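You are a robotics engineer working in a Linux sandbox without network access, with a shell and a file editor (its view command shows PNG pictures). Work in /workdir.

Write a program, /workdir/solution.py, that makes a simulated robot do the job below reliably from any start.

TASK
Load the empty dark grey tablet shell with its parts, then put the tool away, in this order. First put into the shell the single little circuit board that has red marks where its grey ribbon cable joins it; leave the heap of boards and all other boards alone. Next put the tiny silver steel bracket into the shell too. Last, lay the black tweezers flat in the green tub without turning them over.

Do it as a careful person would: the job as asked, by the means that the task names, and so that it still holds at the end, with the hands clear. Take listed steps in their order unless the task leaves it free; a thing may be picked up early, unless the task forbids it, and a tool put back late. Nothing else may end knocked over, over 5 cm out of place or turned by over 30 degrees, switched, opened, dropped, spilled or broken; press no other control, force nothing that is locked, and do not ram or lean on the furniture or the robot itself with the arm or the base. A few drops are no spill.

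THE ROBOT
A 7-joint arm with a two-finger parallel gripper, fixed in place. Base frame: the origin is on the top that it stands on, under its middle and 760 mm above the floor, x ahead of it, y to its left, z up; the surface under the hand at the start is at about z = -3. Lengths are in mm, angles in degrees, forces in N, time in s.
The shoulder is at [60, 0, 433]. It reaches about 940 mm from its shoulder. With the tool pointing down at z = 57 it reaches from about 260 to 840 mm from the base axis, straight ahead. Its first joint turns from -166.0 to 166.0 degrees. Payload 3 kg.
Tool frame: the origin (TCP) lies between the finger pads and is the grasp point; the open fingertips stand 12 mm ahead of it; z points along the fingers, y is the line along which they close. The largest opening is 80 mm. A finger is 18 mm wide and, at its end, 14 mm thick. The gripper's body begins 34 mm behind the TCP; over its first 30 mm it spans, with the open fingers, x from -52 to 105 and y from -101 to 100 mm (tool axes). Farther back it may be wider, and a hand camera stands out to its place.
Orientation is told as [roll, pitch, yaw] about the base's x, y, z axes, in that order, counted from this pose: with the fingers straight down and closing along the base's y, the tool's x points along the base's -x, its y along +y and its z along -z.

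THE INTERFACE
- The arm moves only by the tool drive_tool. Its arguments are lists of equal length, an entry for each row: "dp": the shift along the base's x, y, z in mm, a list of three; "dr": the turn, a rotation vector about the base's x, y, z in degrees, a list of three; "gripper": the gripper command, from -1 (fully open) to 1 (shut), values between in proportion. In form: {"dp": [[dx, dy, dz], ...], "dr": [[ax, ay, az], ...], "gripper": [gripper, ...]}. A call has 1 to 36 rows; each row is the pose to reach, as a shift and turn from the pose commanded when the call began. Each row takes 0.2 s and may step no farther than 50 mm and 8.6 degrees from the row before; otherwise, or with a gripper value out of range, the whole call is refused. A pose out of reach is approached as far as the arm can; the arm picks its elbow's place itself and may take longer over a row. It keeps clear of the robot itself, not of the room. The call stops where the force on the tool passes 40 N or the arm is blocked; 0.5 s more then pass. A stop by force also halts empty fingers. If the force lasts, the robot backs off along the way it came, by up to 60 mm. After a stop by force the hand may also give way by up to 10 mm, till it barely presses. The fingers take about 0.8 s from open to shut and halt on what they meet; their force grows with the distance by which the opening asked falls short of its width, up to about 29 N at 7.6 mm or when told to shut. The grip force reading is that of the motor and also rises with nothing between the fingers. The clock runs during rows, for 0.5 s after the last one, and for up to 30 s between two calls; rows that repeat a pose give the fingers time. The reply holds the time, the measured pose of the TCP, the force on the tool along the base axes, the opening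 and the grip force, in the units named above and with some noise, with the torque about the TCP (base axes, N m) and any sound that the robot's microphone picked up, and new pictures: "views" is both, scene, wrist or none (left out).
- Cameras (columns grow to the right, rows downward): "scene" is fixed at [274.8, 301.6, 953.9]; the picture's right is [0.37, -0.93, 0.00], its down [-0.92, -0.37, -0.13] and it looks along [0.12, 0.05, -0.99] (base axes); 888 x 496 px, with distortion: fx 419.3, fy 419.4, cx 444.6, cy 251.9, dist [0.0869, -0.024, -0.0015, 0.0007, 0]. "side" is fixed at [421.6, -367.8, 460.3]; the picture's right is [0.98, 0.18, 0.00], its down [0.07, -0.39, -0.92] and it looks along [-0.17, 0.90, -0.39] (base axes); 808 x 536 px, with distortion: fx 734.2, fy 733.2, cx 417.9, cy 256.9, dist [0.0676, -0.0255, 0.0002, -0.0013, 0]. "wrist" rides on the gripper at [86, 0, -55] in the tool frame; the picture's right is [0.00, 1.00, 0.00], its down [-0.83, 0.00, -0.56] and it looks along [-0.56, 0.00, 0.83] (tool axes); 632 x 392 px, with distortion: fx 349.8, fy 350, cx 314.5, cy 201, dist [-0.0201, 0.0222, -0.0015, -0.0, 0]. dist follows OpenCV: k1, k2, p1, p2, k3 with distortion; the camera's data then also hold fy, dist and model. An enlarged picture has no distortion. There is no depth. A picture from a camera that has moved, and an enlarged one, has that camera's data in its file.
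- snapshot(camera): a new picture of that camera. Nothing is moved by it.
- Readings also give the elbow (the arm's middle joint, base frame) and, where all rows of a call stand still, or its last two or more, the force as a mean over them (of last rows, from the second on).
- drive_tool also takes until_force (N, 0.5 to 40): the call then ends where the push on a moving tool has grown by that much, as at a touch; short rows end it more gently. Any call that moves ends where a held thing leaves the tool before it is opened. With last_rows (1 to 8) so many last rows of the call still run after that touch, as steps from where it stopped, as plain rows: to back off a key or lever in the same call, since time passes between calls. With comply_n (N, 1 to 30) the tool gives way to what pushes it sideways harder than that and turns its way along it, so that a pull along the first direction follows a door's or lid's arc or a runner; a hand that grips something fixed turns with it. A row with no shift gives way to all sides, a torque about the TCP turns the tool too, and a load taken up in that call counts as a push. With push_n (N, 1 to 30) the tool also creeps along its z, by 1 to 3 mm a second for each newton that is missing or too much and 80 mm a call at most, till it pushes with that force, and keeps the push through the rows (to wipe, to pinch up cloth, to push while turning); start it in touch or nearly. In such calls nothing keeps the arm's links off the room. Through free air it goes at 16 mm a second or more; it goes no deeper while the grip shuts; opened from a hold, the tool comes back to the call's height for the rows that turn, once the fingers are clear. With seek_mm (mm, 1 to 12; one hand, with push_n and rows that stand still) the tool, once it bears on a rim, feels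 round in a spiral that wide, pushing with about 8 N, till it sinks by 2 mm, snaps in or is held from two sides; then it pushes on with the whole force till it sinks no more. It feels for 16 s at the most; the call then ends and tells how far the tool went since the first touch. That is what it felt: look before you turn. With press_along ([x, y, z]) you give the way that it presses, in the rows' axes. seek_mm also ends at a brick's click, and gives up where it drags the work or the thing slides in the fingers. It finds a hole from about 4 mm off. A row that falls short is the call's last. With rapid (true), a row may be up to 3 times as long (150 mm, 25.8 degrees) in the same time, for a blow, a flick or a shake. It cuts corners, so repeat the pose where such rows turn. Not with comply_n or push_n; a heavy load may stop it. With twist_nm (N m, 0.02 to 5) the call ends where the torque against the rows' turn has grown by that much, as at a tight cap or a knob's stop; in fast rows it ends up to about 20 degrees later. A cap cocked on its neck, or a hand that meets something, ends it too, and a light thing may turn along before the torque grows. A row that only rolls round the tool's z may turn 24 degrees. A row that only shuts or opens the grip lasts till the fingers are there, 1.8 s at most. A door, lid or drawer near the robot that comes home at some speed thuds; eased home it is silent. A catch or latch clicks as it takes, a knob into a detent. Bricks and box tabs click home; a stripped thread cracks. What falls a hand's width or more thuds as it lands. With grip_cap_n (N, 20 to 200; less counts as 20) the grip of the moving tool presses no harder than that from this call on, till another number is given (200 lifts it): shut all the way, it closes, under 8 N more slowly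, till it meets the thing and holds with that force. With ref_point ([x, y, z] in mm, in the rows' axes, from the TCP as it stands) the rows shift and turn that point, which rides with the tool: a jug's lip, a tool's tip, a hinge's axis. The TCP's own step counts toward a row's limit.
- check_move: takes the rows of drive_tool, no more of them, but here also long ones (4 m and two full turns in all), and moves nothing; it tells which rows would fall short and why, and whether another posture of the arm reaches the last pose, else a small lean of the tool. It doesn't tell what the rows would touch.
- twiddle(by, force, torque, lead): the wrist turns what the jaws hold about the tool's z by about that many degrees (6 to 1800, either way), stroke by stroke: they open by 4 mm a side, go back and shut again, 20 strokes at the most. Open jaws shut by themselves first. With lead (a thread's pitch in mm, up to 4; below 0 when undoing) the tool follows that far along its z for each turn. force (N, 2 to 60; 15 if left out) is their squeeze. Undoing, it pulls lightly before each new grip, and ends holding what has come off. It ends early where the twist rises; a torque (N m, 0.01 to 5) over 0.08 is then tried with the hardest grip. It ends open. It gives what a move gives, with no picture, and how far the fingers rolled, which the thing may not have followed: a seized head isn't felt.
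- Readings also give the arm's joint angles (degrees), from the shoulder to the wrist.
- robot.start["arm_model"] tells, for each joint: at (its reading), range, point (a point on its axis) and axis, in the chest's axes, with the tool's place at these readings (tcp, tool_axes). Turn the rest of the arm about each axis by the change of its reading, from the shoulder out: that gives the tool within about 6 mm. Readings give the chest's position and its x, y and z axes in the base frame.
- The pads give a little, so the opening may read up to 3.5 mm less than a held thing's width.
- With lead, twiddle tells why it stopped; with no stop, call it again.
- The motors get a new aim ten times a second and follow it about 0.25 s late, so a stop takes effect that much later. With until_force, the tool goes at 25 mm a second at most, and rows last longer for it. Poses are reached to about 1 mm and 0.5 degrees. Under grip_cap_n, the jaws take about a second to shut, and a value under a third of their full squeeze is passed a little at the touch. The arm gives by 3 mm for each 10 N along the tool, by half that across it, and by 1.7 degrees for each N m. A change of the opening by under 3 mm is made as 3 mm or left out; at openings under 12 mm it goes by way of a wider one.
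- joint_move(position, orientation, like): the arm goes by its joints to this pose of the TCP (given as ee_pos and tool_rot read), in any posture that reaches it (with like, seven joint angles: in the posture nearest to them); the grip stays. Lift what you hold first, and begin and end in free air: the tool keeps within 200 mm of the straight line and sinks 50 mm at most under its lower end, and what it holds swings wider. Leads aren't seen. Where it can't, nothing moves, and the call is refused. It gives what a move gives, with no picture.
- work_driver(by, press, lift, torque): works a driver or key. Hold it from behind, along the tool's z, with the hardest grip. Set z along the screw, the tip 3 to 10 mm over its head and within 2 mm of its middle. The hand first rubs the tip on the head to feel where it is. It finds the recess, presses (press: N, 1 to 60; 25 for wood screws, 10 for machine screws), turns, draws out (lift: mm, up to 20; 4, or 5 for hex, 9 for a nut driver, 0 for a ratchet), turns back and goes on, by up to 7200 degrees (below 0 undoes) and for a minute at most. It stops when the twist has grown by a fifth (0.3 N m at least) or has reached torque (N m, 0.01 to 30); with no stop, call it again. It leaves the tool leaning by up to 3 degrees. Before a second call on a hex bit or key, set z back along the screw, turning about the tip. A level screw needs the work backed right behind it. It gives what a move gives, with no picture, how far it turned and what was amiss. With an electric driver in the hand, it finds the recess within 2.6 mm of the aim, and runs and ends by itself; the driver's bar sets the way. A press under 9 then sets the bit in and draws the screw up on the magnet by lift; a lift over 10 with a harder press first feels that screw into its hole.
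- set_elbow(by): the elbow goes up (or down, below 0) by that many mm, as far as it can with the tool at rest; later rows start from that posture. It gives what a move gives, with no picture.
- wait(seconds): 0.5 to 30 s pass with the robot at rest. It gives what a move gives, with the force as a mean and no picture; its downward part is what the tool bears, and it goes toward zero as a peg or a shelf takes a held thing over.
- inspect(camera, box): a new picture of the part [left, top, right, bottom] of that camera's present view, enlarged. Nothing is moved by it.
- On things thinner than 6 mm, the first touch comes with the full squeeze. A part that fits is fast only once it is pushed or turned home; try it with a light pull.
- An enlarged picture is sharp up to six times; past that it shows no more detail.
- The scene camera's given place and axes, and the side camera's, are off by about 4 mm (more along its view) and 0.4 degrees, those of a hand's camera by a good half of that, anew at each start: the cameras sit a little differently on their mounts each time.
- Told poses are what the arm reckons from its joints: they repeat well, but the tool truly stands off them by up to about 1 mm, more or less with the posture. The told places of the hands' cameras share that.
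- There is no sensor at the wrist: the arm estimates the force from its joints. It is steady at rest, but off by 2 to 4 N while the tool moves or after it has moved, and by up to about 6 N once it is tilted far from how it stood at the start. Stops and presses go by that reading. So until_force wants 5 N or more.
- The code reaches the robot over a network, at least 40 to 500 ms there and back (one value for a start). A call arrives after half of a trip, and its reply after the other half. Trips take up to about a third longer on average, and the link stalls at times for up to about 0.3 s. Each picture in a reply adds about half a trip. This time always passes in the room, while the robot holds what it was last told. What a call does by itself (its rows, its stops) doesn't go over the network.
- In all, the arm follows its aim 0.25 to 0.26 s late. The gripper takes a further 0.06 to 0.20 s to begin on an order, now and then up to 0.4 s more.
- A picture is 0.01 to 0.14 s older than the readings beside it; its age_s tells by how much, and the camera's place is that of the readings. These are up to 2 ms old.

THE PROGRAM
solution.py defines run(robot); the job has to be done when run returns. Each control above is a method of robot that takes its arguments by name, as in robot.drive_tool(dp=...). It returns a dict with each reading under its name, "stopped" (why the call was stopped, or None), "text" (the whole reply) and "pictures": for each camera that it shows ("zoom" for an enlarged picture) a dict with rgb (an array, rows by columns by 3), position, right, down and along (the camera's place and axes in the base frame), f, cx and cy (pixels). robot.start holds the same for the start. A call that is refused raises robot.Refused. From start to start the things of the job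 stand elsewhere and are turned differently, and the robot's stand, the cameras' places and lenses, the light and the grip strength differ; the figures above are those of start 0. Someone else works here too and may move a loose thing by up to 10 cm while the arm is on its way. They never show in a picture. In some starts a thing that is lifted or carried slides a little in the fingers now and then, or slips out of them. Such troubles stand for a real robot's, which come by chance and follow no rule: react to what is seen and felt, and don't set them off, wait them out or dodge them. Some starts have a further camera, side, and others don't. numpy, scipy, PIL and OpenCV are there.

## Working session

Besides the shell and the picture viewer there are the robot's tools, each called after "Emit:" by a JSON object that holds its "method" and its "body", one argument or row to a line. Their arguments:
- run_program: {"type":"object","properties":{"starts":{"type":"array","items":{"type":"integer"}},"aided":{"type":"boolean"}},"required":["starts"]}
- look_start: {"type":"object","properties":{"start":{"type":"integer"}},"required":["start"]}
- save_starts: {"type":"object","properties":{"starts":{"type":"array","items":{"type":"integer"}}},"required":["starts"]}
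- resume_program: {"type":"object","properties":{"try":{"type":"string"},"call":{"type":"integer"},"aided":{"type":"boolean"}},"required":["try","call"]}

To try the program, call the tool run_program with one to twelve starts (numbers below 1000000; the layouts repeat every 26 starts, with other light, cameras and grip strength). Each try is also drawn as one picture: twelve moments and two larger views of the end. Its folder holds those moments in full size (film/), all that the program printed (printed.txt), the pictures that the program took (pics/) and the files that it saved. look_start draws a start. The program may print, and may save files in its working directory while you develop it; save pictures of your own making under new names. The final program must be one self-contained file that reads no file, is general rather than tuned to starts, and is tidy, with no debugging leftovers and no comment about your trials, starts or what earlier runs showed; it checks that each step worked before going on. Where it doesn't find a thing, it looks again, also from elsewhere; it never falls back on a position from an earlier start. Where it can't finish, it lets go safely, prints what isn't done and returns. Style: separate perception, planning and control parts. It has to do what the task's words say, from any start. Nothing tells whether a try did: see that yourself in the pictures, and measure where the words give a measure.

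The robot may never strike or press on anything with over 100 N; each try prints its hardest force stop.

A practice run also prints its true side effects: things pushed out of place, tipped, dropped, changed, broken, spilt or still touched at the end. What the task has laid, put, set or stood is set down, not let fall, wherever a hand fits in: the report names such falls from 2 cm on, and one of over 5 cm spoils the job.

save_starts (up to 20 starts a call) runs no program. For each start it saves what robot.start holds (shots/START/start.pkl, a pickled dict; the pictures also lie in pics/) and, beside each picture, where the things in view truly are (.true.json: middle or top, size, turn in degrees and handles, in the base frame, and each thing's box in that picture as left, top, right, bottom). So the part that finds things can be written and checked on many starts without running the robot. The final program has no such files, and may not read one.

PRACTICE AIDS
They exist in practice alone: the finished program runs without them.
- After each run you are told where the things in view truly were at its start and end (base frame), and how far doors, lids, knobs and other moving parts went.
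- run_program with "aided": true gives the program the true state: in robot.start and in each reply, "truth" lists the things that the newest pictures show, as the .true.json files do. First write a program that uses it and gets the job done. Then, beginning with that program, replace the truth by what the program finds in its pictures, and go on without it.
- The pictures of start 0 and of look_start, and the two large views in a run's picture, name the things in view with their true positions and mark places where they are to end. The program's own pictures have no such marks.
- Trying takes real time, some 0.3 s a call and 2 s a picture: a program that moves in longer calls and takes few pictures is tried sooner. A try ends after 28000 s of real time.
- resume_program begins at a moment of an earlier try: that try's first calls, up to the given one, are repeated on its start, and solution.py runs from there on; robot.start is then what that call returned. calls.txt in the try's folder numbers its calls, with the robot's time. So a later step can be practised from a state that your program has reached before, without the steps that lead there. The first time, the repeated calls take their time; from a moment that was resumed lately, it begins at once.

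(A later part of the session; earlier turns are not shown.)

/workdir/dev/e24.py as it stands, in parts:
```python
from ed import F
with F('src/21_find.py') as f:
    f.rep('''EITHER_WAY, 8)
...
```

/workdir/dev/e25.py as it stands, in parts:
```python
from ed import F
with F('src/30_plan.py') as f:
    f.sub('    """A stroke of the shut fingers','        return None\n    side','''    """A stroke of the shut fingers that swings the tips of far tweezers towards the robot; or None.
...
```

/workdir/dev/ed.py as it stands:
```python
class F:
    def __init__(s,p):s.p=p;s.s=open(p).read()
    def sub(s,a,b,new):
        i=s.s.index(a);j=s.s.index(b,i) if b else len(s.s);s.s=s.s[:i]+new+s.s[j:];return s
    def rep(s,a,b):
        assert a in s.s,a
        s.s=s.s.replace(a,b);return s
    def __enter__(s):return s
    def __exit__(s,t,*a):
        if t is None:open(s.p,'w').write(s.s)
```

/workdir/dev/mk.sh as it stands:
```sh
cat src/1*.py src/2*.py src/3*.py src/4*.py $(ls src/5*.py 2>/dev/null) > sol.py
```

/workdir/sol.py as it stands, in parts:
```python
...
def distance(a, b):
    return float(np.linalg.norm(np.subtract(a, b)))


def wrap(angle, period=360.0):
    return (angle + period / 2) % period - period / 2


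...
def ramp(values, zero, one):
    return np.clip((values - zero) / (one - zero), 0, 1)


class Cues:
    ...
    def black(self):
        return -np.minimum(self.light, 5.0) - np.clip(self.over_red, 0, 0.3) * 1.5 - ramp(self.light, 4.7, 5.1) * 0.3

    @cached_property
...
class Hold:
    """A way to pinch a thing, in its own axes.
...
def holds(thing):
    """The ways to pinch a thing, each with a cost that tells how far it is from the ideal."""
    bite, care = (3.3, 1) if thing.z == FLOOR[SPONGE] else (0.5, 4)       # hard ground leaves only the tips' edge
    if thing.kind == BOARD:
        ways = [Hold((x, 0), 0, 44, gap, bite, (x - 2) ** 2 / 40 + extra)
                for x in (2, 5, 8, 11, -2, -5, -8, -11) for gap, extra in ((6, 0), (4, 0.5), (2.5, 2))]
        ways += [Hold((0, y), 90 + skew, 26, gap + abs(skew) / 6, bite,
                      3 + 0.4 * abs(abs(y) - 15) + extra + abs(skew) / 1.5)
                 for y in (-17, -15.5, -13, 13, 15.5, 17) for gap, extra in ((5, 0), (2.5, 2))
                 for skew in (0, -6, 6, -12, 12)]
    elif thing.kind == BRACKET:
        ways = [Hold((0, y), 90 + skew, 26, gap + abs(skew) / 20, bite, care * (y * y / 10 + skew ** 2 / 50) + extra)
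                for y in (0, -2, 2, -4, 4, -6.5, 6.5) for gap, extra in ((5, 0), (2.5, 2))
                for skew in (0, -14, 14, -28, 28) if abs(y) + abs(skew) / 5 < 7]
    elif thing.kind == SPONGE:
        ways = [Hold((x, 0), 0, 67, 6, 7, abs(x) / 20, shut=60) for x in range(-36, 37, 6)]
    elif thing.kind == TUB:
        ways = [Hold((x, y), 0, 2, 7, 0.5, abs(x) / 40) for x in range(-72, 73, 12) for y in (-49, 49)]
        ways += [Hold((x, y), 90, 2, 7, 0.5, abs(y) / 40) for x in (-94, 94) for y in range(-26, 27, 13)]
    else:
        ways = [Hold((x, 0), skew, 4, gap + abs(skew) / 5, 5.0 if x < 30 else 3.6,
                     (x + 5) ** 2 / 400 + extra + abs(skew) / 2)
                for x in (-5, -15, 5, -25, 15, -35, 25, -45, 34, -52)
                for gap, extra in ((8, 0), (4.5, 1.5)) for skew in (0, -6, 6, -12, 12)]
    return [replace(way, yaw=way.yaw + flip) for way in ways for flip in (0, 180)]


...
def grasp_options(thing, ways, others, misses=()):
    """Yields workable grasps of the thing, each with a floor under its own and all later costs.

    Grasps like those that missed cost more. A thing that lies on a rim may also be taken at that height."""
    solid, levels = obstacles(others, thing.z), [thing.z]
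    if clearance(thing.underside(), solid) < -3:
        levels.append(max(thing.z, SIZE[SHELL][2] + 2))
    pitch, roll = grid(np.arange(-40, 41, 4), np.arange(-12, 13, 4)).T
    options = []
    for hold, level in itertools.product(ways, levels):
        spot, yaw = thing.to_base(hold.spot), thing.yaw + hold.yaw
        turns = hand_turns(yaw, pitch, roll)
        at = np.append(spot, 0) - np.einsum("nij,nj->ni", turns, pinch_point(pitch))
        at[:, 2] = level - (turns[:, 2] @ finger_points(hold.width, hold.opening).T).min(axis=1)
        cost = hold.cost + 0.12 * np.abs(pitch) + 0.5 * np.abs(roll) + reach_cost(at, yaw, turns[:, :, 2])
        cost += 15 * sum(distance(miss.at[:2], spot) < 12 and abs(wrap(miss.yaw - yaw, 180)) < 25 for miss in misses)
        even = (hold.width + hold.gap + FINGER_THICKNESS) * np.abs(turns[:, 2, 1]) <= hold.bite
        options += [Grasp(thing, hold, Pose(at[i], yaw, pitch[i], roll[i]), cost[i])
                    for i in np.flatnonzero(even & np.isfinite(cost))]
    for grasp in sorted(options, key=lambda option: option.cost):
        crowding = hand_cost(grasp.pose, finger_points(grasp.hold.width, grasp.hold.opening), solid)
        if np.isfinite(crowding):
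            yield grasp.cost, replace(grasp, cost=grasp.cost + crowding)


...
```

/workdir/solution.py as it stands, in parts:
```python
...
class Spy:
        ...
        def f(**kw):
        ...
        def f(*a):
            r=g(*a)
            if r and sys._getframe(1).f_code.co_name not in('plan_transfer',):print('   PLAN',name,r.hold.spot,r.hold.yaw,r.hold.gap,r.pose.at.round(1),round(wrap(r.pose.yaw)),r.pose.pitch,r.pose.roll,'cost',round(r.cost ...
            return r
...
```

```bash
cd /workdir && export PYTHONPATH=$PYTHONPATH:dev && python3 - <<'E'
from ed import F
with F('src/21_find.py') as f:
    f.rep("""        return -np.minimum(self.light, 5.0) - np.clip(self.over_red, 0, 0.3) * 1.5 - ramp(self.light, 4.7, 5.1) * 0.3
""","""        glare = ramp(self.light, 4.7, 5.1)
        return -np.minimum(self.light, 5.0) - 1.5 * np.clip(self.over_red, 0, 0.3) - 0.3 * glare
""")
with F('src/30_plan.py') as f:
    f.rep("""        ways = [Hold((0, y), 90 + skew, 26, gap + abs(skew) / 20, bite, care * (y * y / 10 + skew ** 2 / 50) + extra)
""","""        ways = [Hold((0, y), 90 + skew, 26, gap + abs(skew) / 20, bite,
                     care * (y * y / 10 + skew ** 2 / 50) + extra)
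""")
    f.rep("""        cost += 15 * sum(distance(miss.at[:2], spot) < 12 and abs(wrap(miss.yaw - yaw, 180)) < 25 for miss in misses)
""","""        cost += 15 * sum(distance(miss.at[:2], spot) < 12 and abs(wrap(miss.yaw - yaw, 180)) < 25
                         for miss in misses)
""")
E
bash dev/mk.sh; cp sol.py solution.py; awk 'length>116' solution.py; python3 -c "import solution; print('ok')"; grep -n -i -E "start [0-9]|trial|truth|debug|spy|open\(|TODO" solution.py
```

```text
ok
```

Emit:
{"method": "run_program", "body": {
  "starts": [208,209,210,211,212,213,214,215,216,217,218,219]
}}

```text
start 208: the program ran to its end; ended at 213 s after 86 calls; force stops 0; side effects: none; picture: runs/046_start208/film.png
truly, at the start (base frame, mm): returned board middle [417.0, 601.0, 34.0], turned -45.0 degrees; tablet shell middle [236.0, 449.0, 5.0], turned -45.0 degrees; steel bracket middle [371.0, 588.0, 34.0], turned -161.0 degrees; tweezers middle [523.0, 249.0, 4.0], turned 148.0 degrees; green pass tub inside top [375.0, 332.0, 2.0], turned 135.0 degrees; charging board middle [-10.0, 608.0, 3.0], turned 67.0 degrees; charging board middle [8.0, 624.0, 10.0], turned 71.0 degrees; charging board middle [51.0, 624.0, 13.0], turned 83.0 degrees; charging board middle [26.0, 611.0, 3.0], turned 81.0 degrees; charging board middle [43.0, 644.0, 15.0], turned 75.0 degrees; face-down charging board middle [-6.0, 634.0, 5.0], turned 64.0 degrees; charging board middle [69.0, 611.0, 1.0], turned 97.0 degrees; charging board middle [23.0, 636.0, 5.0], turned 77.0 degrees; charging board middle [61.0, 655.0, 19.0], turned 81.0 degrees; charging board middle [14.0, 659.0, 14.0], turned 61.0 degrees; face-down charging board middle [-38.0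, 636.0, 2.0], turned 52.0 degrees
truly, at the end (base frame, mm): returned board middle [201.0, 423.0, 5.0], turned 25.0 degrees; tablet shell middle [236.0, 449.0, 5.0], turned -45.0 degrees; steel bracket middle [239.0, 483.0, 5.0], turned -154.0 degrees; tweezers middle [377.0, 330.0, 6.0], turned -136.0 degrees; green pass tub inside top [375.0, 332.0, 2.0], turned 135.0 degrees; ribbon cable middle [243.0, 443.0, 4.0], turned to 0.6 degrees (shut 0.0, open 120.0); ribbon cable middle [302.0, 471.0, 5.0], turned to -2.6 degrees (shut 0.0, open 120.0); foam sheet middle [174.0, 432.0, 0.0], its own corners [[351.0, 472.0, 1.0], [203.0, 590.0, 1.0], [-2.0, 393.0, -2.0], [145.0, 275.0, -2.0]], 100% lying open; strap snap middle [224.0, 622.0, 11.0], turned -1.0 degrees; wrist strap middle [186.0, 622.0, 11.0], its own corners [[219.0, 624.0, 1.0], [218.0, 620.0, 1.0], [218.0, 620.0, 22.0], [218.0, 624.0, 22.0]], 17% lying open; green pass tub middle [375.0, 332.0, 18.0], turned 135.0 degrees; tweezer leg middle [376.0, 333.0, 6.0], turned to -0.0 degrees (shut 0.0, open 3.0); sponge middle [402.0, 586.0, 16.0]; charging board middle [69.0, 611.0, 1.0], turned 97.0 degrees; charging board middle [91.0, 647.0, 2.0], turned 80.0 degrees; charging board middle [51.0, 624.0, 13.0], turned 83.0 degrees
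truly, parts that move: ribbon cable turns from 0 (shut) to 120 (open) degrees: 4.4 at the start, 4 to 4.4 on the way, 4 at the end; ribbon cable turns from 0 (shut) to 120 (open) degrees: 8.2 at the start, 8.2 to 9 on the way, 9 at the end; ribbon cable turns from 0 (shut) to 120 (open) degrees: -8.6 at the start, -8.6 to -8.6 on the way, -8.6 at the end; ribbon cable turns from 0 (shut) to 120 (open) degrees: 8.7 at the start, 8.7 to 8.7 on the way, 8.7 at the end; ribbon cable turns from 0 (shut) to 120 (open) degrees: 3.5 at the start, 3.5 to 3.5 on the way, 3.5 at the end; ribbon cable turns from 0 (shut) to 120 (open) degrees: 14 at the start, 14 to 14 on the way, 14 at the end; ribbon cable turns from 0 (shut) to 120 (open) degrees: 6.1 at the start, 6.1 to 6.1 on the way, 6.1 at the end; ribbon cable turns from 0 (shut) to 120 (open) degrees: 24.2 at the start, 24.2 to 24.2 on the way, 24.2 at the end
Done: board into the shell.
Done: bracket into the shell.
Done: tweezers into the tub.

start 209: the program ran to its end; ended at 210 s after 85 calls; force stops 0; side effects: none; picture: runs/046_start209/film.png
truly, at the start (base frame, mm): returned board middle [-20.0, -780.0, 34.0], turned 90.0 degrees; tablet shell middle [274.0, -829.0, 6.0], turned -88.0 degrees; steel bracket middle [29.0, -784.0, 34.0], turned 61.0 degrees; tweezers middle [137.0, -482.0, 4.0], turned 157.0 degrees; green pass tub inside top [200.0, -620.0, 2.0], turned -90.0 degrees; emergency stop middle [231.0, -335.0, 86.0], slid to 0.0 (shut 0.0, open 6.0); belt stop button middle [225.0, -253.0, 62.0], slid to -0.0 (shut 0.0, open 4.0); belt speed dial middle [289.0, -265.0, 65.0], turned to 0.0 degrees (shut 0.0, open 90.0); tweezer leg middle [140.0, -480.0,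 4.0], turned to -0.0 degrees (shut 0.0, open 3.0); belt start button middle [225.0, -203.0, 62.0], slid to -0.0 (shut 0.0, open 4.0); belt mains switch middle [289.0, -203.0, 65.0], turned to 90.0 degrees (shut 0.0, open 90.0); green pass tub middle [200.0, -620.0, 18.0], turned -90.0 degrees; screw shaker middle [-10.0, -415.0, 15.0], turned -70.0 degrees; ribbon cable middle [-20.0, -669.0, 21.0], turned to 8.2 degrees (shut 0.0, open 120.0); tester power switch middle [278.0, -65.0, 60.0], turned to 0.0 degrees (shut 0.0, open 90.0); blue test tub middle [500.0, -275.0, 18.0], turned 0.0 degrees
truly, at the end (base frame, mm): returned board middle [316.0, -802.0, 5.0], turned -168.0 degrees; tablet shell middle [274.0, -829.0, 5.0], turned -88.0 degrees; steel bracket middle [251.0, -791.0, 5.0], turned 2.0 degrees; tweezers middle [197.0, -620.0, 6.0], turned -180.0 degrees; green pass tub inside top [200.0, -620.0, 2.0], turned -90.0 degrees; ribbon cable middle [271.0, -811.0, 4.0], turned to 0.6 degrees (shut 0.0, open 120.0); ribbon cable middle [207.0, -825.0, 4.0], turned to -0.6 degrees (shut 0.0, open 120.0); foam sheet middle [271.0, -833.0, 0.0], its own corners [[118.0, -736.0, 1.0], [139.0, -923.0, 1.0], [424.0, -929.0, -2.0], [403.0, -742.0, -2.0]], 100% lying open; green pass tub middle [200.0, -620.0, 18.0], turned -90.0 degrees; tweezer leg middle [199.0, -617.0, 6.0], turned to -0.0 degrees (shut 0.0, open 3.0); strap snap middle [102.0, -931.0, 11.0], turned 134.0 degrees; wrist strap middle [128.0, -959.0, 11.0], its own corners [[104.0, -936.0, 1.0], [107.0, -934.0, 1.0], [107.0, -934.0, 22.0], [104.0, -937.0, 22.0]], 17% lying open; sponge middle [0.0, -780.0, 16.0]; charging board middle [219.0, -1033.0, 1.0], turned -128.0 degrees; charging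 board middle [223.0, -1056.0, 13.0], turned -142.0 degrees; charging board middle [178.0, -1043.0, 2.0], turned -145.0 degrees
truly, parts that move: emergency stop slides from 0 (shut) to 6 (open) mm: 0 at the start, 0 to 0 on the way, 0 at the end; belt stop button slides from 0 (shut) to 4 (open) mm: -0 at the start, -0 to -0 on the way, -0 at the end; belt speed dial turns from 0 (shut) to 90 (open) degrees: 0 at the start, 0 to 0 on the way, 0 at the end; tweezer leg turns from 0 (shut) to 3 (open) degrees: -0 at the start, -0 to 2.8 on the way, -0 at the end; belt start button slides from 0 (shut) to 4 (open) mm: -0 at the start, -0 to -0 on the way, -0 at the end; belt mains switch turns from 0 (shut) to 90 (open) degrees: 90 at the start, 90 to 90 on the way, 90 at the end; ribbon cable turns from 0 (shut) to 120 (open) degrees: 8.2 at the start, 8.2 to 8.2 on the way, 8.2 at the end; tester power switch turns from 0 (shut) to 90 (open) degrees: 0 at the start, 0 to 0 on the way, 0 at the end
Done: board into the shell.
Done: bracket into the shell.
Done: tweezers into the tub.

start 210: the program ran to its end; ended at 216 s after 91 calls; force stops 0; side effects: none; picture: runs/046_start210/film.png
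truly, at the start (base frame, mm): returned board middle [270.0, 720.0, 34.0], turned 0.0 degrees; tablet shell middle [273.0, 493.0, 5.0], turned 162.0 degrees; steel bracket middle [278.0, 682.0, 34.0], turned 70.0 degrees; tweezers middle [575.0, 506.0, 4.0], turned -67.0 degrees; green pass tub inside top [430.0, 500.0, 2.0], turned 180.0 degrees; charging board middle [-32.0, 524.0, 20.0], turned 113.0 degrees; charging board middle [-20.0, 506.0, 19.0], turned 126.0 degrees; charging board middle [-25.0, 486.0, 15.0], turned 120.0 degrees; charging board middle [-56.0, 476.0, 14.0], turned 105.0 degrees; charging board middle [-80.0, 477.0, 14.0], turned 87.0 degrees; ribbon cable middle [-34.0, 513.0, 13.0], turned to 6.0 degrees (shut 0.0, open 120.0); face-down charging board middle [-96.0, 482.0, 15.0], turned 83.0 degrees; ribbon cable middle [-48.0, 526.0, 14.0], turned to -0.2 degrees (shut 0.0, open 120.0); charging board middle [-5.0, 477.0, 13.0], turned 128.0 degrees; charging board middle [-11.0, 531.0, 17.0], turned 133.0 degrees; ribbon cable middle [-56.0, 488.0, 8.0], turned to 1.0 degrees (shut 0.0, open 120.0)
truly, at the end (base frame, mm): returned board middle [261.0, 450.0, 5.0], turned 51.0 degrees; tablet shell middle [273.0, 493.0, 5.0], turned 162.0 degrees; steel bracket middle [260.0, 516.0, 5.0], turned 51.0 degrees; tweezers middle [431.0, 499.0, 6.0], turned -90.0 degrees; green pass tub inside top [430.0, 500.0, 2.0], turned 180.0 degrees; ribbon cable middle [289.0, 486.0, 4.0], turned to 0.6 degrees (shut 0.0, open 120.0); ribbon cable middle [331.0, 538.0, 4.0], turned to -0.6 degrees (shut 0.0, open 120.0); foam sheet middle [218.0, 429.0, 0.0], its own corners [[314.0, 581.0, 1.0], [127.0, 561.0, 1.0], [121.0, 276.0, -2.0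], [308.0, 297.0, -2.0]], 100% lying open; green pass tub middle [430.0, 500.0, 18.0], turned 180.0 degrees; tweezer leg middle [428.0, 500.0, 6.0], turned to -0.0 degrees (shut 0.0, open 3.0); strap snap middle [119.0, 598.0, 11.0], turned 44.0 degrees; wrist strap middle [92.0, 571.0, 11.0], its own corners [[114.0, 595.0, 1.0], [117.0, 593.0, 1.0], [116.0, 592.0, 22.0], [114.0, 595.0, 22.0]], 17% lying open; sponge middle [270.0, 700.0, 16.0]; charging board middle [17.0, 481.0, 1.0], turned 142.0 degrees; earth cord middle [103.0, 692.0, 2.0]; charging board middle [7.0, 522.0, 2.0], turned 125.0 degrees
truly, parts that move: ribbon cable turns from 0 (shut) to 120 (open) degrees: 6 at the start, 6 to 6 on the way, 6 at the end; ribbon cable turns from 0 (shut) to 120 (open) degrees: -0.2 at the start, -0.2 to -0.2 on the way, -0.2 at the end; ribbon cable turns from 0 (shut) to 120 (open) degrees: 1 at the start, 1 to 1 on the way, 1 at the end; ribbon cable turns from 0 (shut) to 120 (open) degrees: 4.4 at the start, 4 to 4.7 on the way, 4 at the end; ribbon cable turns from 0 (shut) to 120 (open) degrees: 8.2 at the start, 8.2 to 8.8 on the way, 8.8 at the end; ribbon cable turns from 0 (shut) to 120 (open) degrees: -8.6 at the start, -8.6 to -8.6 on the way, -8.6 at the end; ribbon cable turns from 0 (shut) to 120 (open) degrees: 9 at the start, 9 to 9 on the way, 9 at the end; ribbon cable turns from 0 (shut) to 120 (open) degrees: 7.3 at the start, 7.3 to 7.3 on the way, 7.3 at the end
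Done: board into the shell.
Done: bracket into the shell.
Done: tweezers into the tub.

start 211: the program ran to its end; ended at 290 s after 126 calls; force stops 0; side effects: none; picture: runs/046_start211/film.png
truly, at the start (base frame, mm): returned board middle [670.0, -619.0, 34.0], turned -90.0 degrees; tablet shell middle [440.0, -573.0, 5.0], turned 97.0 degrees; steel bracket middle [624.0, -597.0, 34.0], turned -148.0 degrees; tweezers middle [530.0, -705.0, 4.0], turned -10.0 degrees; green pass tub inside top [450.0, -780.0, 2.0], turned 90.0 degrees; belt tray middle [183.0, -332.0, 4.0], turned 90.0 degrees
truly, at the end (base frame, mm): returned board middle [480.0, -569.0, 5.0], turned -152.0 degrees; tablet shell middle [440.0, -573.0, 5.0], turned 98.0 degrees; steel bracket middle [409.0, -556.0, 5.0], turned -153.0 degrees; tweezers middle [397.0, -753.0, 6.0], turned -36.0 degrees; green pass tub inside top [414.0, -755.0, 2.0], turned 89.0 degrees; foam sheet middle [379.0, -568.0, 0.0], its own corners [[532.0, -664.0, 1.0], [511.0, -476.0, 1.0], [226.0, -471.0, -2.0], [247.0, -659.0, -2.0]], 100% lying open; ribbon cable middle [439.0, -590.0, 4.0], turned to 0.6 degrees (shut 0.0, open 120.0); ribbon cable middle [381.0, -621.0, 5.0], turned to -2.9 degrees (shut 0.0, open 120.0); wrist strap middle [522.0, -441.0, 11.0], its own corners [[546.0, -463.0, 1.0], [543.0, -466.0, 1.0], [543.0, -466.0, 22.0], [546.0, -463.0, 22.0]], 17% lying open; strap snap middle [548.0, -468.0, 11.0], turned -46.0 degrees; charging board middle [431.0, -367.0, 1.0], turned 52.0 degrees; green pass tub middle [414.0, -755.0, 18.0], turned 89.0 degrees; tweezer leg middle [394.0, -754.0, 6.0], turned to -0.0 degrees (shut 0.0, open 3.0);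 charging board middle [427.0, -344.0, 13.0], turned 38.0 degrees; charging board middle [443.0, -346.0, 5.0], turned 42.0 degrees; charging board middle [472.0, -357.0, 2.0], turned 35.0 degrees
truly, parts that move: ribbon cable turns from 0 (shut) to 120 (open) degrees: 4.4 at the start, 4.4 to 4.4 on the way, 4.4 at the end; ribbon cable turns from 0 (shut) to 120 (open) degrees: 8.2 at the start, 8.2 to 8.7 on the way, 8.7 at the end; tweezer leg turns from 0 (shut) to 3 (open) degrees: -0 at the start, -0 to 2.8 on the way, -0 at the end; ribbon cable turns from 0 (shut) to 120 (open) degrees: 9 at the start, 9 to 9 on the way, 9 at the end; ribbon cable turns from 0 (shut) to 120 (open) degrees: 4.3 at the start, 4.3 to 4.3 on the way, 4.3 at the end; ribbon cable turns from 0 (shut) to 120 (open) degrees: 9.8 at the start, 9.8 to 9.8 on the way, 9.8 at the end; ribbon cable turns from 0 (shut) to 120 (open) degrees: 4.3 at the start, 3.9 to 4.3 on the way, 4.3 at the end; ribbon cable turns from 0 (shut) to 120 (open) degrees: 10.2 at the start, 10.2 to 10.3 on the way, 10.3 at the end
Done: board into the shell.
Done: bracket into the shell.
Done: tweezers into the tub.

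start 212: the program ran to its end; ended at 236 s after 107 calls; force stops 0; side effects: returned board was let fall 4 cm into its place; picture: runs/046_start212/film.png
truly, at the start (base frame, mm): returned board middle [417.0, 531.0, 34.0], turned -45.0 degrees; tablet shell middle [230.0, 384.0, 5.0], turned 134.0 degrees; steel bracket middle [392.0, 475.0, 34.0], turned -165.0 degrees; tweezers middle [601.0, 400.0, 4.0], turned -95.0 degrees; green pass tub inside top [375.0, 262.0, 2.0], turned 135.0 degrees; green pass tub middle [375.0, 262.0, 18.0], turned 135.0 degrees; ribbon cable middle [495.0, 452.0, 21.0], turned to 8.2 degrees (shut 0.0, open 120.0); emergency stop middle [554.0, 38.0, 86.0], slid to 0.0 (shut 0.0, open 6.0); ribbon cable middle [449.0, 498.0, 31.0], turned to 4.4 degrees (shut 0.0, open 120.0); tweezer leg middle [598.0, 402.0, 4.0], turned to -0.0 degrees (shut 0.0, open 3.0); sponge middle [403.0, 516.0, 16.0]; screw shaker middle [668.0, 265.0, 15.0], turned 155.0 degrees; foam sheet middle [174.0, 362.0, 0.0], its own corners [[351.0, 401.0, 1.0], [203.0, 519.0, 1.0], [-2.0, 322.0, -2.0], [145.0, 204.0, -2.0]], 100% lying open; belt stop button middle [617.0, -16.0, 62.0], slid to -0.0 (shut 0.0, open 4.0); belt speed dial middle [563.0, -52.0, 65.0], turned to 0.0 degrees (shut 0.0, open 90.0); strap snap middle [224.0, 551.0, 11.0], turned -1.0 degrees
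truly, at the end (base frame, mm): returned board middle [198.0, 363.0, 5.0], turned 23.0 degrees; tablet shell middle [230.0, 384.0, 5.0], turned 134.0 degrees; steel bracket middle [234.0, 419.0, 5.0], turned -166.0 degrees; tweezers middle [375.0, 260.0, 6.0], turned -135.0 degrees; green pass tub inside top [375.0, 262.0, 2.0], turned 135.0 degrees; ribbon cable middle [240.0, 381.0, 4.0], turned to 0.6 degrees (shut 0.0, open 120.0); ribbon cable middle [301.0, 407.0, 5.0], turned to -3.8 degrees (shut 0.0, open 120.0); foam sheet middle [174.0, 362.0, 0.0], its own corners [[351.0, 401.0, 1.0], [203.0, 519.0, 1.0], [-2.0, 322.0, -2.0], [145.0, 204.0, -2.0]], 100% lying open; strap snap middle [224.0, 551.0, 11.0], turned -1.0 degrees; wrist strap middle [186.0, 552.0, 11.0], its own corners [[219.0, 553.0, 1.0], [218.0, 549.0, 1.0], [218.0, 549.0, 22.0], [218.0, 553.0, 22.0]], 17% lying open; sponge middle [403.0, 515.0, 16.0]; green pass tub middle [375.0, 262.0, 18.0], turned 135.0 degrees; tweezer leg middle [374.0, 263.0, 6.0], turned to -0.0 degrees (shut 0.0, open 3.0); charging board middle [69.0, 540.0, 1.0], turned 97.0 degrees; charging board middle [91.0, 576.0, 2.0], turned 80.0 degrees; charging board middle [51.0, 553.0, 13.0], turned 83.0 degrees
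truly, parts that move: ribbon cable turns from 0 (shut) to 120 (open) degrees: 8.2 at the start, 8.2 to 9.1 on the way, 9.1 at the end; emergency stop slides from 0 (shut) to 6 (open) mm: 0 at the start, 0 to 0 on the way, 0 at the end; ribbon cable turns from 0 (shut) to 120 (open) degrees: 4.4 at the start, 4.2 to 4.4 on the way, 4.2 at the end; tweezer leg turns from 0 (shut) to 3 (open) degrees: -0 at the start, -0 to 2.8 on the way, -0 at the end; belt stop button slides from 0 (shut) to 4 (open) mm: -0 at the start, -0 to -0 on the way, -0 at the end; belt speed dial turns from 0 (shut) to 90 (open) degrees: 0 at the start, 0 to 0 on the way, 0 at the end; ribbon cable turns from 0 (shut) to 120 (open) degrees: -8.6 at the start, -8.6 to -8.6 on the way, -8.6 at the end; ribbon cable turns from 0 (shut) to 120 (open) degrees: 8.9 at the start, 8.9 to 8.9 on the way, 8.9 at the end
Another attempt for the board: it slipped
Another attempt for the board: it slipped
Done: board into the shell.
Done: bracket into the shell.
Done: tweezers into the tub.

start 213: the program ran to its end; ended at 206 s after 91 calls; force stops 0; side effects: none; picture: runs/046_start213/film.png
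truly, at the start (base frame, mm): returned board middle [417.0, 531.0, 34.0], turned -45.0 degrees; tablet shell middle [204.0, 389.0, 5.0], turned 56.0 degrees; steel bracket middle [377.0, 501.0, 34.0], turned -117.0 degrees; tweezers middle [510.0, 193.0, 4.0], turned -70.0 degrees; green pass tub inside top [375.0, 262.0, 2.0], turned 135.0 degrees; green pass tub middle [375.0, 262.0, 18.0], turned 135.0 degrees; ribbon cable middle [495.0, 452.0, 21.0], turned to 8.2 degrees (shut 0.0, open 120.0); tweezer leg middle [507.0, 194.0, 4.0], turned to -0.0 degrees (shut 0.0, open 3.0); ribbon cable middle [449.0, 498.0, 31.0], turned to 4.4 degrees (shut 0.0, open 120.0); sponge middle [403.0, 516.0, 16.0]; screw shaker middle [668.0, 265.0, 15.0], turned 155.0 degrees; emergency stop middle [554.0, 38.0, 86.0], slid to 0.0 (shut 0.0, open 6.0); foam sheet middle [174.0, 362.0, 0.0], its own corners [[351.0, 401.0, 1.0], [203.0, 519.0, 1.0], [-2.0, 322.0, -2.0], [145.0, 204.0, -2.0]], 100% lying open; strap snap middle [224.0, 551.0, 11.0], turned -1.0 degrees; belt stop button middle [617.0, -16.0, 62.0], slid to -0.0 (shut 0.0, open 4.0); belt speed dial middle [563.0, -52.0, 65.0], turned to 0.0 degrees (shut 0.0, open 90.0)
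truly, at the end (base frame, mm): returned board middle [169.0, 410.0, 5.0], turned -14.0 degrees; tablet shell middle [204.0, 389.0, 5.0], turned 56.0 degrees; steel bracket middle [212.0, 359.0, 5.0], turned 178.0 degrees; tweezers middle [374.0, 262.0, 6.0], turned -135.0 degrees; green pass tub inside top [375.0, 262.0, 2.0], turned 135.0 degrees; foam sheet middle [174.0, 362.0, 0.0], its own corners [[351.0, 401.0, 1.0], [203.0, 519.0, 1.0], [-2.0, 322.0, -2.0], [145.0, 204.0, -2.0]], 100% lying open; ribbon cable middle [214.0, 399.0, 4.0], turned to 0.6 degrees (shut 0.0, open 120.0); ribbon cable middle [278.0, 382.0, 4.0], turned to -0.6 degrees (shut 0.0, open 120.0); green pass tub middle [375.0, 262.0, 18.0], turned 135.0 degrees; tweezer leg middle [373.0, 265.0, 6.0], turned to -0.0 degrees (shut 0.0, open 3.0); wrist strap middle [186.0, 552.0, 11.0], its own corners [[219.0, 553.0, 1.0], [218.0, 549.0, 1.0], [218.0, 549.0, 22.0], [218.0, 553.0, 22.0]], 17% lying open; strap snap middle [224.0, 551.0, 11.0], turned -1.0 degrees; charging board middle [69.0, 540.0, 1.0], turned 97.0 degrees; charging board middle [51.0, 553.0, 13.0], turned 83.0 degrees; sponge middle [403.0, 516.0, 16.0]; charging board middle [63.0, 563.0, 5.0], turned 87.0 degrees
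truly, parts that move: ribbon cable turns from 0 (shut) to 120 (open) degrees: 8.2 at the start, 8.2 to 8.9 on the way, 8.9 at the end; tweezer leg turns from 0 (shut) to 3 (open) degrees: -0 at the start, -0 to 2.8 on the way, -0 at the end; ribbon cable turns from 0 (shut) to 120 (open) degrees: 4.4 at the start, 4.2 to 4.4 on the way, 4.2 at the end; emergency stop slides from 0 (shut) to 6 (open) mm: 0 at the start, 0 to 0 on the way, 0 at the end; belt stop button slides from 0 (shut) to 4 (open) mm: -0 at the start, -0 to -0 on the way, -0 at the end; belt speed dial turns from 0 (shut) to 90 (open) degrees: 0 at the start, 0 to 0 on the way, 0 at the end; ribbon cable turns from 0 (shut) to 120 (open) degrees: -8.6 at the start, -8.6 to -8.6 on the way, -8.6 at the end; ribbon cable turns from 0 (shut) to 120 (open) degrees: -0.2 at the start, -0.2 to -0.2 on the way, -0.2 at the end
Done: board into the shell.
Done: bracket into the shell.
Done: tweezers into the tub.

start 214: the program ran to its end; ended at 242 s after 90 calls; force stops 0; side effects: none; picture: runs/046_start214/film.png
truly, at the start (base frame, mm): returned board middle [346.0, 601.0, 34.0], turned -45.0 degrees; tablet shell middle [185.0, 435.0, 5.0], turned 142.0 degrees; steel bracket middle [315.0, 604.0, 34.0], turned 27.0 degrees; tweezers middle [424.0, 523.0, 4.0], turned 152.0 degrees; green pass tub inside top [304.0, 332.0, 2.0], turned 135.0 degrees; foam sheet middle [103.0, 432.0, 0.0], its own corners [[280.0, 472.0, 1.0], [133.0, 590.0, 1.0], [-73.0, 393.0, -2.0], [74.0, 275.0, -2.0]], 100% lying open; charging board middle [-20.0, 624.0, 13.0], turned 83.0 degrees; charging board middle [-1.0, 611.0, 1.0], turned 97.0 degrees; charging board middle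 [-45.0, 611.0, 3.0], turned 81.0 degrees; charging board middle [-80.0, 608.0, 3.0], turned 67.0 degrees; belt tray middle [-202.0, 460.0, 4.0], turned 135.0 degrees; charging board middle [-63.0, 624.0, 10.0], turned 71.0 degrees; charging board middle [-27.0, 644.0, 15.0], turned 75.0 degrees; charging board middle [-8.0, 634.0, 5.0], turned 87.0 degrees; charging board middle [-10.0, 655.0, 19.0], turned 81.0 degrees; charging board middle [-48.0, 636.0, 5.0], turned 77.0 degrees
truly, at the end (base frame, mm): returned board middle [194.0, 477.0, 5.0], turned -107.0 degrees; tablet shell middle [185.0, 435.0, 5.0], turned 142.0 degrees; steel bracket middle [140.0, 430.0, 5.0], turned 63.0 degrees; tweezers middle [300.0, 331.0, 6.0], turned 45.0 degrees; ribbon cable middle [161.0, 370.0, 5.0], turned to -2.7 degrees (shut 0.0, open 120.0); ribbon cable middle [181.0, 433.0, 4.0], turned to 0.6 degrees (shut 0.0, open 120.0); foam sheet middle [103.0, 432.0, 0.0], its own corners [[280.0, 472.0, 1.0], [133.0, 590.0, 1.0], [-73.0, 393.0, -2.0], [74.0, 275.0, -2.0]], 100% lying open; green pass tub middle [304.0, 332.0, 18.0], turned 135.0 degrees; tweezer leg middle [301.0, 328.0, 6.0], turned to -0.0 degrees (shut 0.0, open 3.0); strap snap middle [153.0, 622.0, 11.0], turned -1.0 degrees; wrist strap middle [115.0, 622.0, 11.0], its own corners [[148.0, 624.0, 1.0], [148.0, 620.0, 1.0], [148.0, 620.0, 22.0], [148.0, 624.0, 22.0]], 17% lying open; charging board middle [-1.0, 611.0, 1.0], turned 97.0 degrees; sponge middle [331.0, 586.0, 16.0]; charging board middle [-20.0, 624.0, 13.0], turned 83.0 degrees; charging board middle [20.0, 647.0, 2.0], turned 80.0 degrees; charging board middle [-8.0, 634.0, 5.0], turned 87.0 degrees
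truly, parts that move: ribbon cable turns from 0 (shut) to 120 (open) degrees: 4.4 at the start, 3.7 to 4.4 on the way, 3.7 at the end; ribbon cable turns from 0 (shut) to 120 (open) degrees: 8.2 at the start, 8.2 to 8.9 on the way, 8.9 at the end; tweezer leg turns from 0 (shut) to 3 (open) degrees: -0 at the start, -0 to 2.8 on the way, -0 at the end; ribbon cable turns from 0 (shut) to 120 (open) degrees: -8.6 at the start, -8.6 to -8.6 on the way, -8.6 at the end; ribbon cable turns from 0 (shut) to 120 (open) degrees: 9 at the start, 9 to 9 on the way, 9 at the end; ribbon cable turns from 0 (shut) to 120 (open) degrees: 2.3 at the start, 2.3 to 2.3 on the way, 2.3 at the end; ribbon cable turns from 0 (shut) to 120 (open) degrees: 9 at the start, 9 to 9 on the way, 9 at the end; ribbon cable turns from 0 (shut) to 120 (open) degrees: 12.7 at the start, 12.7 to 12.7 on the way, 12.7 at the end
Done: board into the shell.
Done: bracket into the shell.
Done: tweezers into the tub.

start 215: the program ran to its end; ended at 232 s after 90 calls; force stops 0; side effects: none; picture: runs/046_start215/film.png
truly, at the start (base frame, mm): returned board middle [170.0, 720.0, 34.0], turned 0.0 degrees; tablet shell middle [173.0, 486.0, 5.0], turned -2.0 degrees; steel bracket middle [151.0, 685.0, 34.0], turned -14.0 degrees; tweezers middle [480.0, 513.0, 4.0], turned 162.0 degrees; green pass tub inside top [330.0, 500.0, 2.0], turned 180.0 degrees; emergency stop middle [615.0, 469.0, 86.0], slid to 0.0 (shut 0.0, open 6.0); belt speed dial middle [685.0, 411.0, 65.0], turned to 0.0 degrees (shut 0.0, open 90.0); ribbon cable middle [626.0, 223.0, 3.0], turned to -0.6 degrees (shut 0.0, open 120.0); ribbon cable middle [626.0, 177.0, 3.0], turned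 to -0.6 degrees (shut 0.0, open 120.0); blue test tub middle [675.0, 200.0, 18.0], turned -90.0 degrees; ribbon cable middle [692.0, 223.0, 3.0], turned to 0.6 degrees (shut 0.0, open 120.0); belt stop button middle [697.0, 475.0, 62.0], slid to -0.0 (shut 0.0, open 4.0); tweezer leg middle [482.0, 515.0, 4.0], turned to -0.0 degrees (shut 0.0, open 3.0); belt mains switch middle [747.0, 411.0, 65.0], turned to 90.0 degrees (shut 0.0, open 90.0); ribbon cable middle [692.0, 177.0, 3.0], turned to 0.6 degrees (shut 0.0, open 120.0); green pass tub middle [330.0, 500.0, 18.0], turned 180.0 degrees
truly, at the end (base frame, mm): returned board middle [153.0, 515.0, 5.0], turned -62.0 degrees; tablet shell middle [173.0, 486.0, 5.0], turned -2.0 degrees; steel bracket middle [152.0, 449.0, 5.0], turned -62.0 degrees; tweezers middle [331.0, 499.0, 6.0], turned -90.0 degrees; green pass tub inside top [330.0, 500.0, 2.0], turned 180.0 degrees; foam sheet middle [118.0, 429.0, 0.0], its own corners [[214.0, 582.0, 1.0], [27.0, 561.0, 1.0], [21.0, 276.0, -2.0], [208.0, 297.0, -2.0]], 100% lying open; ribbon cable middle [175.0, 474.0, 4.0], turned to 0.6 degrees (shut 0.0, open 120.0); ribbon cable middle [206.0, 416.0, 4.0], turned to -0.6 degrees (shut 0.0, open 120.0); green pass tub middle [330.0, 500.0, 18.0], turned 180.0 degrees; tweezer leg middle [328.0, 500.0, 6.0], turned to -0.0 degrees (shut 0.0, open 3.0); wrist strap middle [-8.0, 572.0, 11.0], its own corners [[14.0, 595.0, 1.0], [17.0, 593.0, 1.0], [16.0, 593.0, 22.0], [14.0, 595.0, 22.0]], 17% lying open; strap snap middle [19.0, 598.0, 11.0], turned 44.0 degrees; charging board middle [-83.0, 481.0, 1.0], turned 142.0 degrees; charging board middle [-105.0, 477.0, 13.0], turned 128.0 degrees; charging board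 middle [-103.0, 493.0, 5.0], turned 132.0 degrees; charging board middle [-93.0, 522.0, 2.0], turned 125.0 degrees
truly, parts that move: emergency stop slides from 0 (shut) to 6 (open) mm: 0 at the start, 0 to 0 on the way, 0 at the end; belt speed dial turns from 0 (shut) to 90 (open) degrees: 0 at the start, 0 to 0 on the way, 0 at the end; ribbon cable turns from 0 (shut) to 120 (open) degrees: -0.6 at the start, -0.6 to -0.6 on the way, -0.6 at the end; ribbon cable turns from 0 (shut) to 120 (open) degrees: -0.6 at the start, -0.6 to -0.6 on the way, -0.6 at the end; ribbon cable turns from 0 (shut) to 120 (open) degrees: 0.6 at the start, 0.6 to 0.6 on the way, 0.6 at the end; belt stop button slides from 0 (shut) to 4 (open) mm: -0 at the start, -0 to -0 on the way, -0 at the end; tweezer leg turns from 0 (shut) to 3 (open) degrees: -0 at the start, -0 to 2.8 on the way, -0 at the end; belt mains switch turns from 0 (shut) to 90 (open) degrees: 90 at the start, 90 to 90 on the way, 90 at the end
Done: board into the shell.
Done: bracket into the shell.
Done: tweezers into the tub.

start 216: the program ran to its end; ended at 235 s after 89 calls; force stops 0; side effects: none; picture: runs/046_start216/film.png
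truly, at the start (base frame, mm): returned board middle [170.0, 720.0, 34.0], turned 0.0 degrees; tablet shell middle [166.0, 488.0, 5.0], turned 8.0 degrees; steel bracket middle [192.0, 683.0, 34.0], turned -12.0 degrees; tweezers middle [347.0, 755.0, 4.0], turned -154.0 degrees; green pass tub inside top [330.0, 500.0, 2.0], turned 180.0 degrees; green pass tub middle [330.0, 500.0, 18.0], turned 180.0 degrees; foam sheet middle [118.0, 429.0, 0.0], its own corners [[214.0, 582.0, 1.0], [27.0, 561.0, 1.0], [21.0, 276.0, -2.0], [208.0, 297.0, -2.0]], 100% lying open; strap snap middle [19.0, 598.0, 11.0], turned 44.0 degrees; sponge middle [170.0, 700.0, 16.0]; wrist strap middle [-8.0, 572.0, 11.0], its own corners [[14.0, 595.0, 1.0], [17.0, 593.0, 1.0], [16.0, 593.0, 22.0], [14.0, 595.0, 22.0]], 17% lying open; ribbon cable middle [216.0, 720.0, 31.0], turned to 4.4 degrees (shut 0.0, open 120.0); ribbon cable middle [281.0, 720.0, 21.0], turned to 8.2 degrees (shut 0.0, open 120.0); charging board middle [-83.0, 481.0, 1.0], turned 142.0 degrees; charging board middle [-105.0, 477.0, 13.0], turned 128.0 degrees; charging board middle [-93.0, 522.0, 2.0], turned 125.0 degrees; charging board middle [-103.0, 493.0, 5.0], turned 132.0 degrees
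truly, at the end (base frame, mm): returned board middle [154.0, 526.0, 5.0], turned -61.0 degrees; tablet shell middle [166.0, 488.0, 5.0], turned 8.0 degrees; steel bracket middle [151.0, 454.0, 5.0], turned -62.0 degrees; tweezers middle [327.0, 495.0, 6.0], turned 90.0 degrees; green pass tub inside top [330.0, 500.0, 2.0], turned 180.0 degrees; foam sheet middle [118.0, 429.0, 0.0], its own corners [[214.0, 582.0, 1.0], [27.0, 561.0, 1.0], [21.0, 276.0, -2.0], [208.0, 297.0, -2.0]], 100% lying open; ribbon cable middle [207.0, 428.0, 6.0], turned to -4.6 degrees (shut 0.0, open 120.0); ribbon cable middle [176.0, 486.0, 4.0], turned to 0.6 degrees (shut 0.0, open 120.0); green pass tub middle [330.0, 500.0, 18.0], turned 180.0 degrees; tweezer leg middle [330.0, 493.0, 6.0], turned to -0.0 degrees (shut 0.0, open 3.0); wrist strap middle [-8.0, 572.0, 11.0], its own corners [[14.0, 595.0, 1.0], [17.0, 593.0, 1.0], [16.0, 593.0, 22.0], [14.0, 595.0, 22.0]], 17% lying open; strap snap middle [19.0, 598.0, 11.0], turned 44.0 degrees; charging board middle [-83.0, 481.0, 1.0], turned 142.0 degrees; charging board middle [-105.0, 477.0, 13.0], turned 128.0 degrees; charging board middle [-103.0, 493.0, 5.0], turned 132.0 degrees; charging board middle [-93.0, 522.0, 2.0], turned 125.0 degrees
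truly, parts that move: ribbon cable turns from 0 (shut) to 120 (open) degrees: 4.4 at the start, 4.4 to 4.4 on the way, 4.4 at the end; ribbon cable turns from 0 (shut) to 120 (open) degrees: 8.2 at the start, 8.2 to 8.8 on the way, 8.8 at the end; tweezer leg turns from 0 (shut) to 3 (open) degrees: -0 at the start, -0 to 2.8 on the way, -0 at the end; ribbon cable turns from 0 (shut) to 120 (open) degrees: -8.6 at the start, -8.6 to -8.6 on the way, -8.6 at the end; ribbon cable turns from 0 (shut) to 120 (open) degrees: 4.4 at the start, 4.1 to 4.6 on the way, 4.6 at the end; ribbon cable turns from 0 (shut) to 120 (open) degrees: 8.9 at the start, 8.9 to 8.9 on the way, 8.9 at the end; ribbon cable turns from 0 (shut) to 120 (open) degrees: 9 at the start, 9 to 9 on the way, 9 at the end; ribbon cable turns from 0 (shut) to 120 (open) degrees: 14.8 at the start, 14.8 to 14.8 on the way, 14.8 at the end
Done: board into the shell.
Done: bracket into the shell.
Done: tweezers into the tub.

start 217: the program ran to its end; ended at 210 s after 87 calls; force stops 0; side effects: none; picture: runs/046_start217/film.png
truly, at the start (base frame, mm): returned board middle [270.0, 720.0, 34.0], turned 0.0 degrees; tablet shell middle [273.0, 498.0, 5.0], turned 17.0 degrees; steel bracket middle [270.0, 665.0, 34.0], turned 180.0 degrees; tweezers middle [464.0, 695.0, 4.0], turned 111.0 degrees; green pass tub inside top [430.0, 500.0, 2.0], turned 180.0 degrees; emergency stop middle [715.0, 469.0, 86.0], slid to 0.0 (shut 0.0, open 6.0); ribbon cable middle [726.0, 223.0, 3.0], turned to -0.6 degrees (shut 0.0, open 120.0); ribbon cable middle [726.0, 177.0, 3.0], turned to -0.6 degrees (shut 0.0, open 120.0); green pass tub middle [430.0, 500.0, 18.0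], turned 180.0 degrees; belt speed dial middle [785.0, 411.0, 65.0], turned to 0.0 degrees (shut 0.0, open 90.0); blue test tub middle [775.0, 200.0, 18.0], turned -90.0 degrees; ribbon cable middle [792.0, 223.0, 3.0], turned to 0.6 degrees (shut 0.0, open 120.0); ribbon cable middle [792.0, 177.0, 3.0], turned to 0.6 degrees (shut 0.0, open 120.0)
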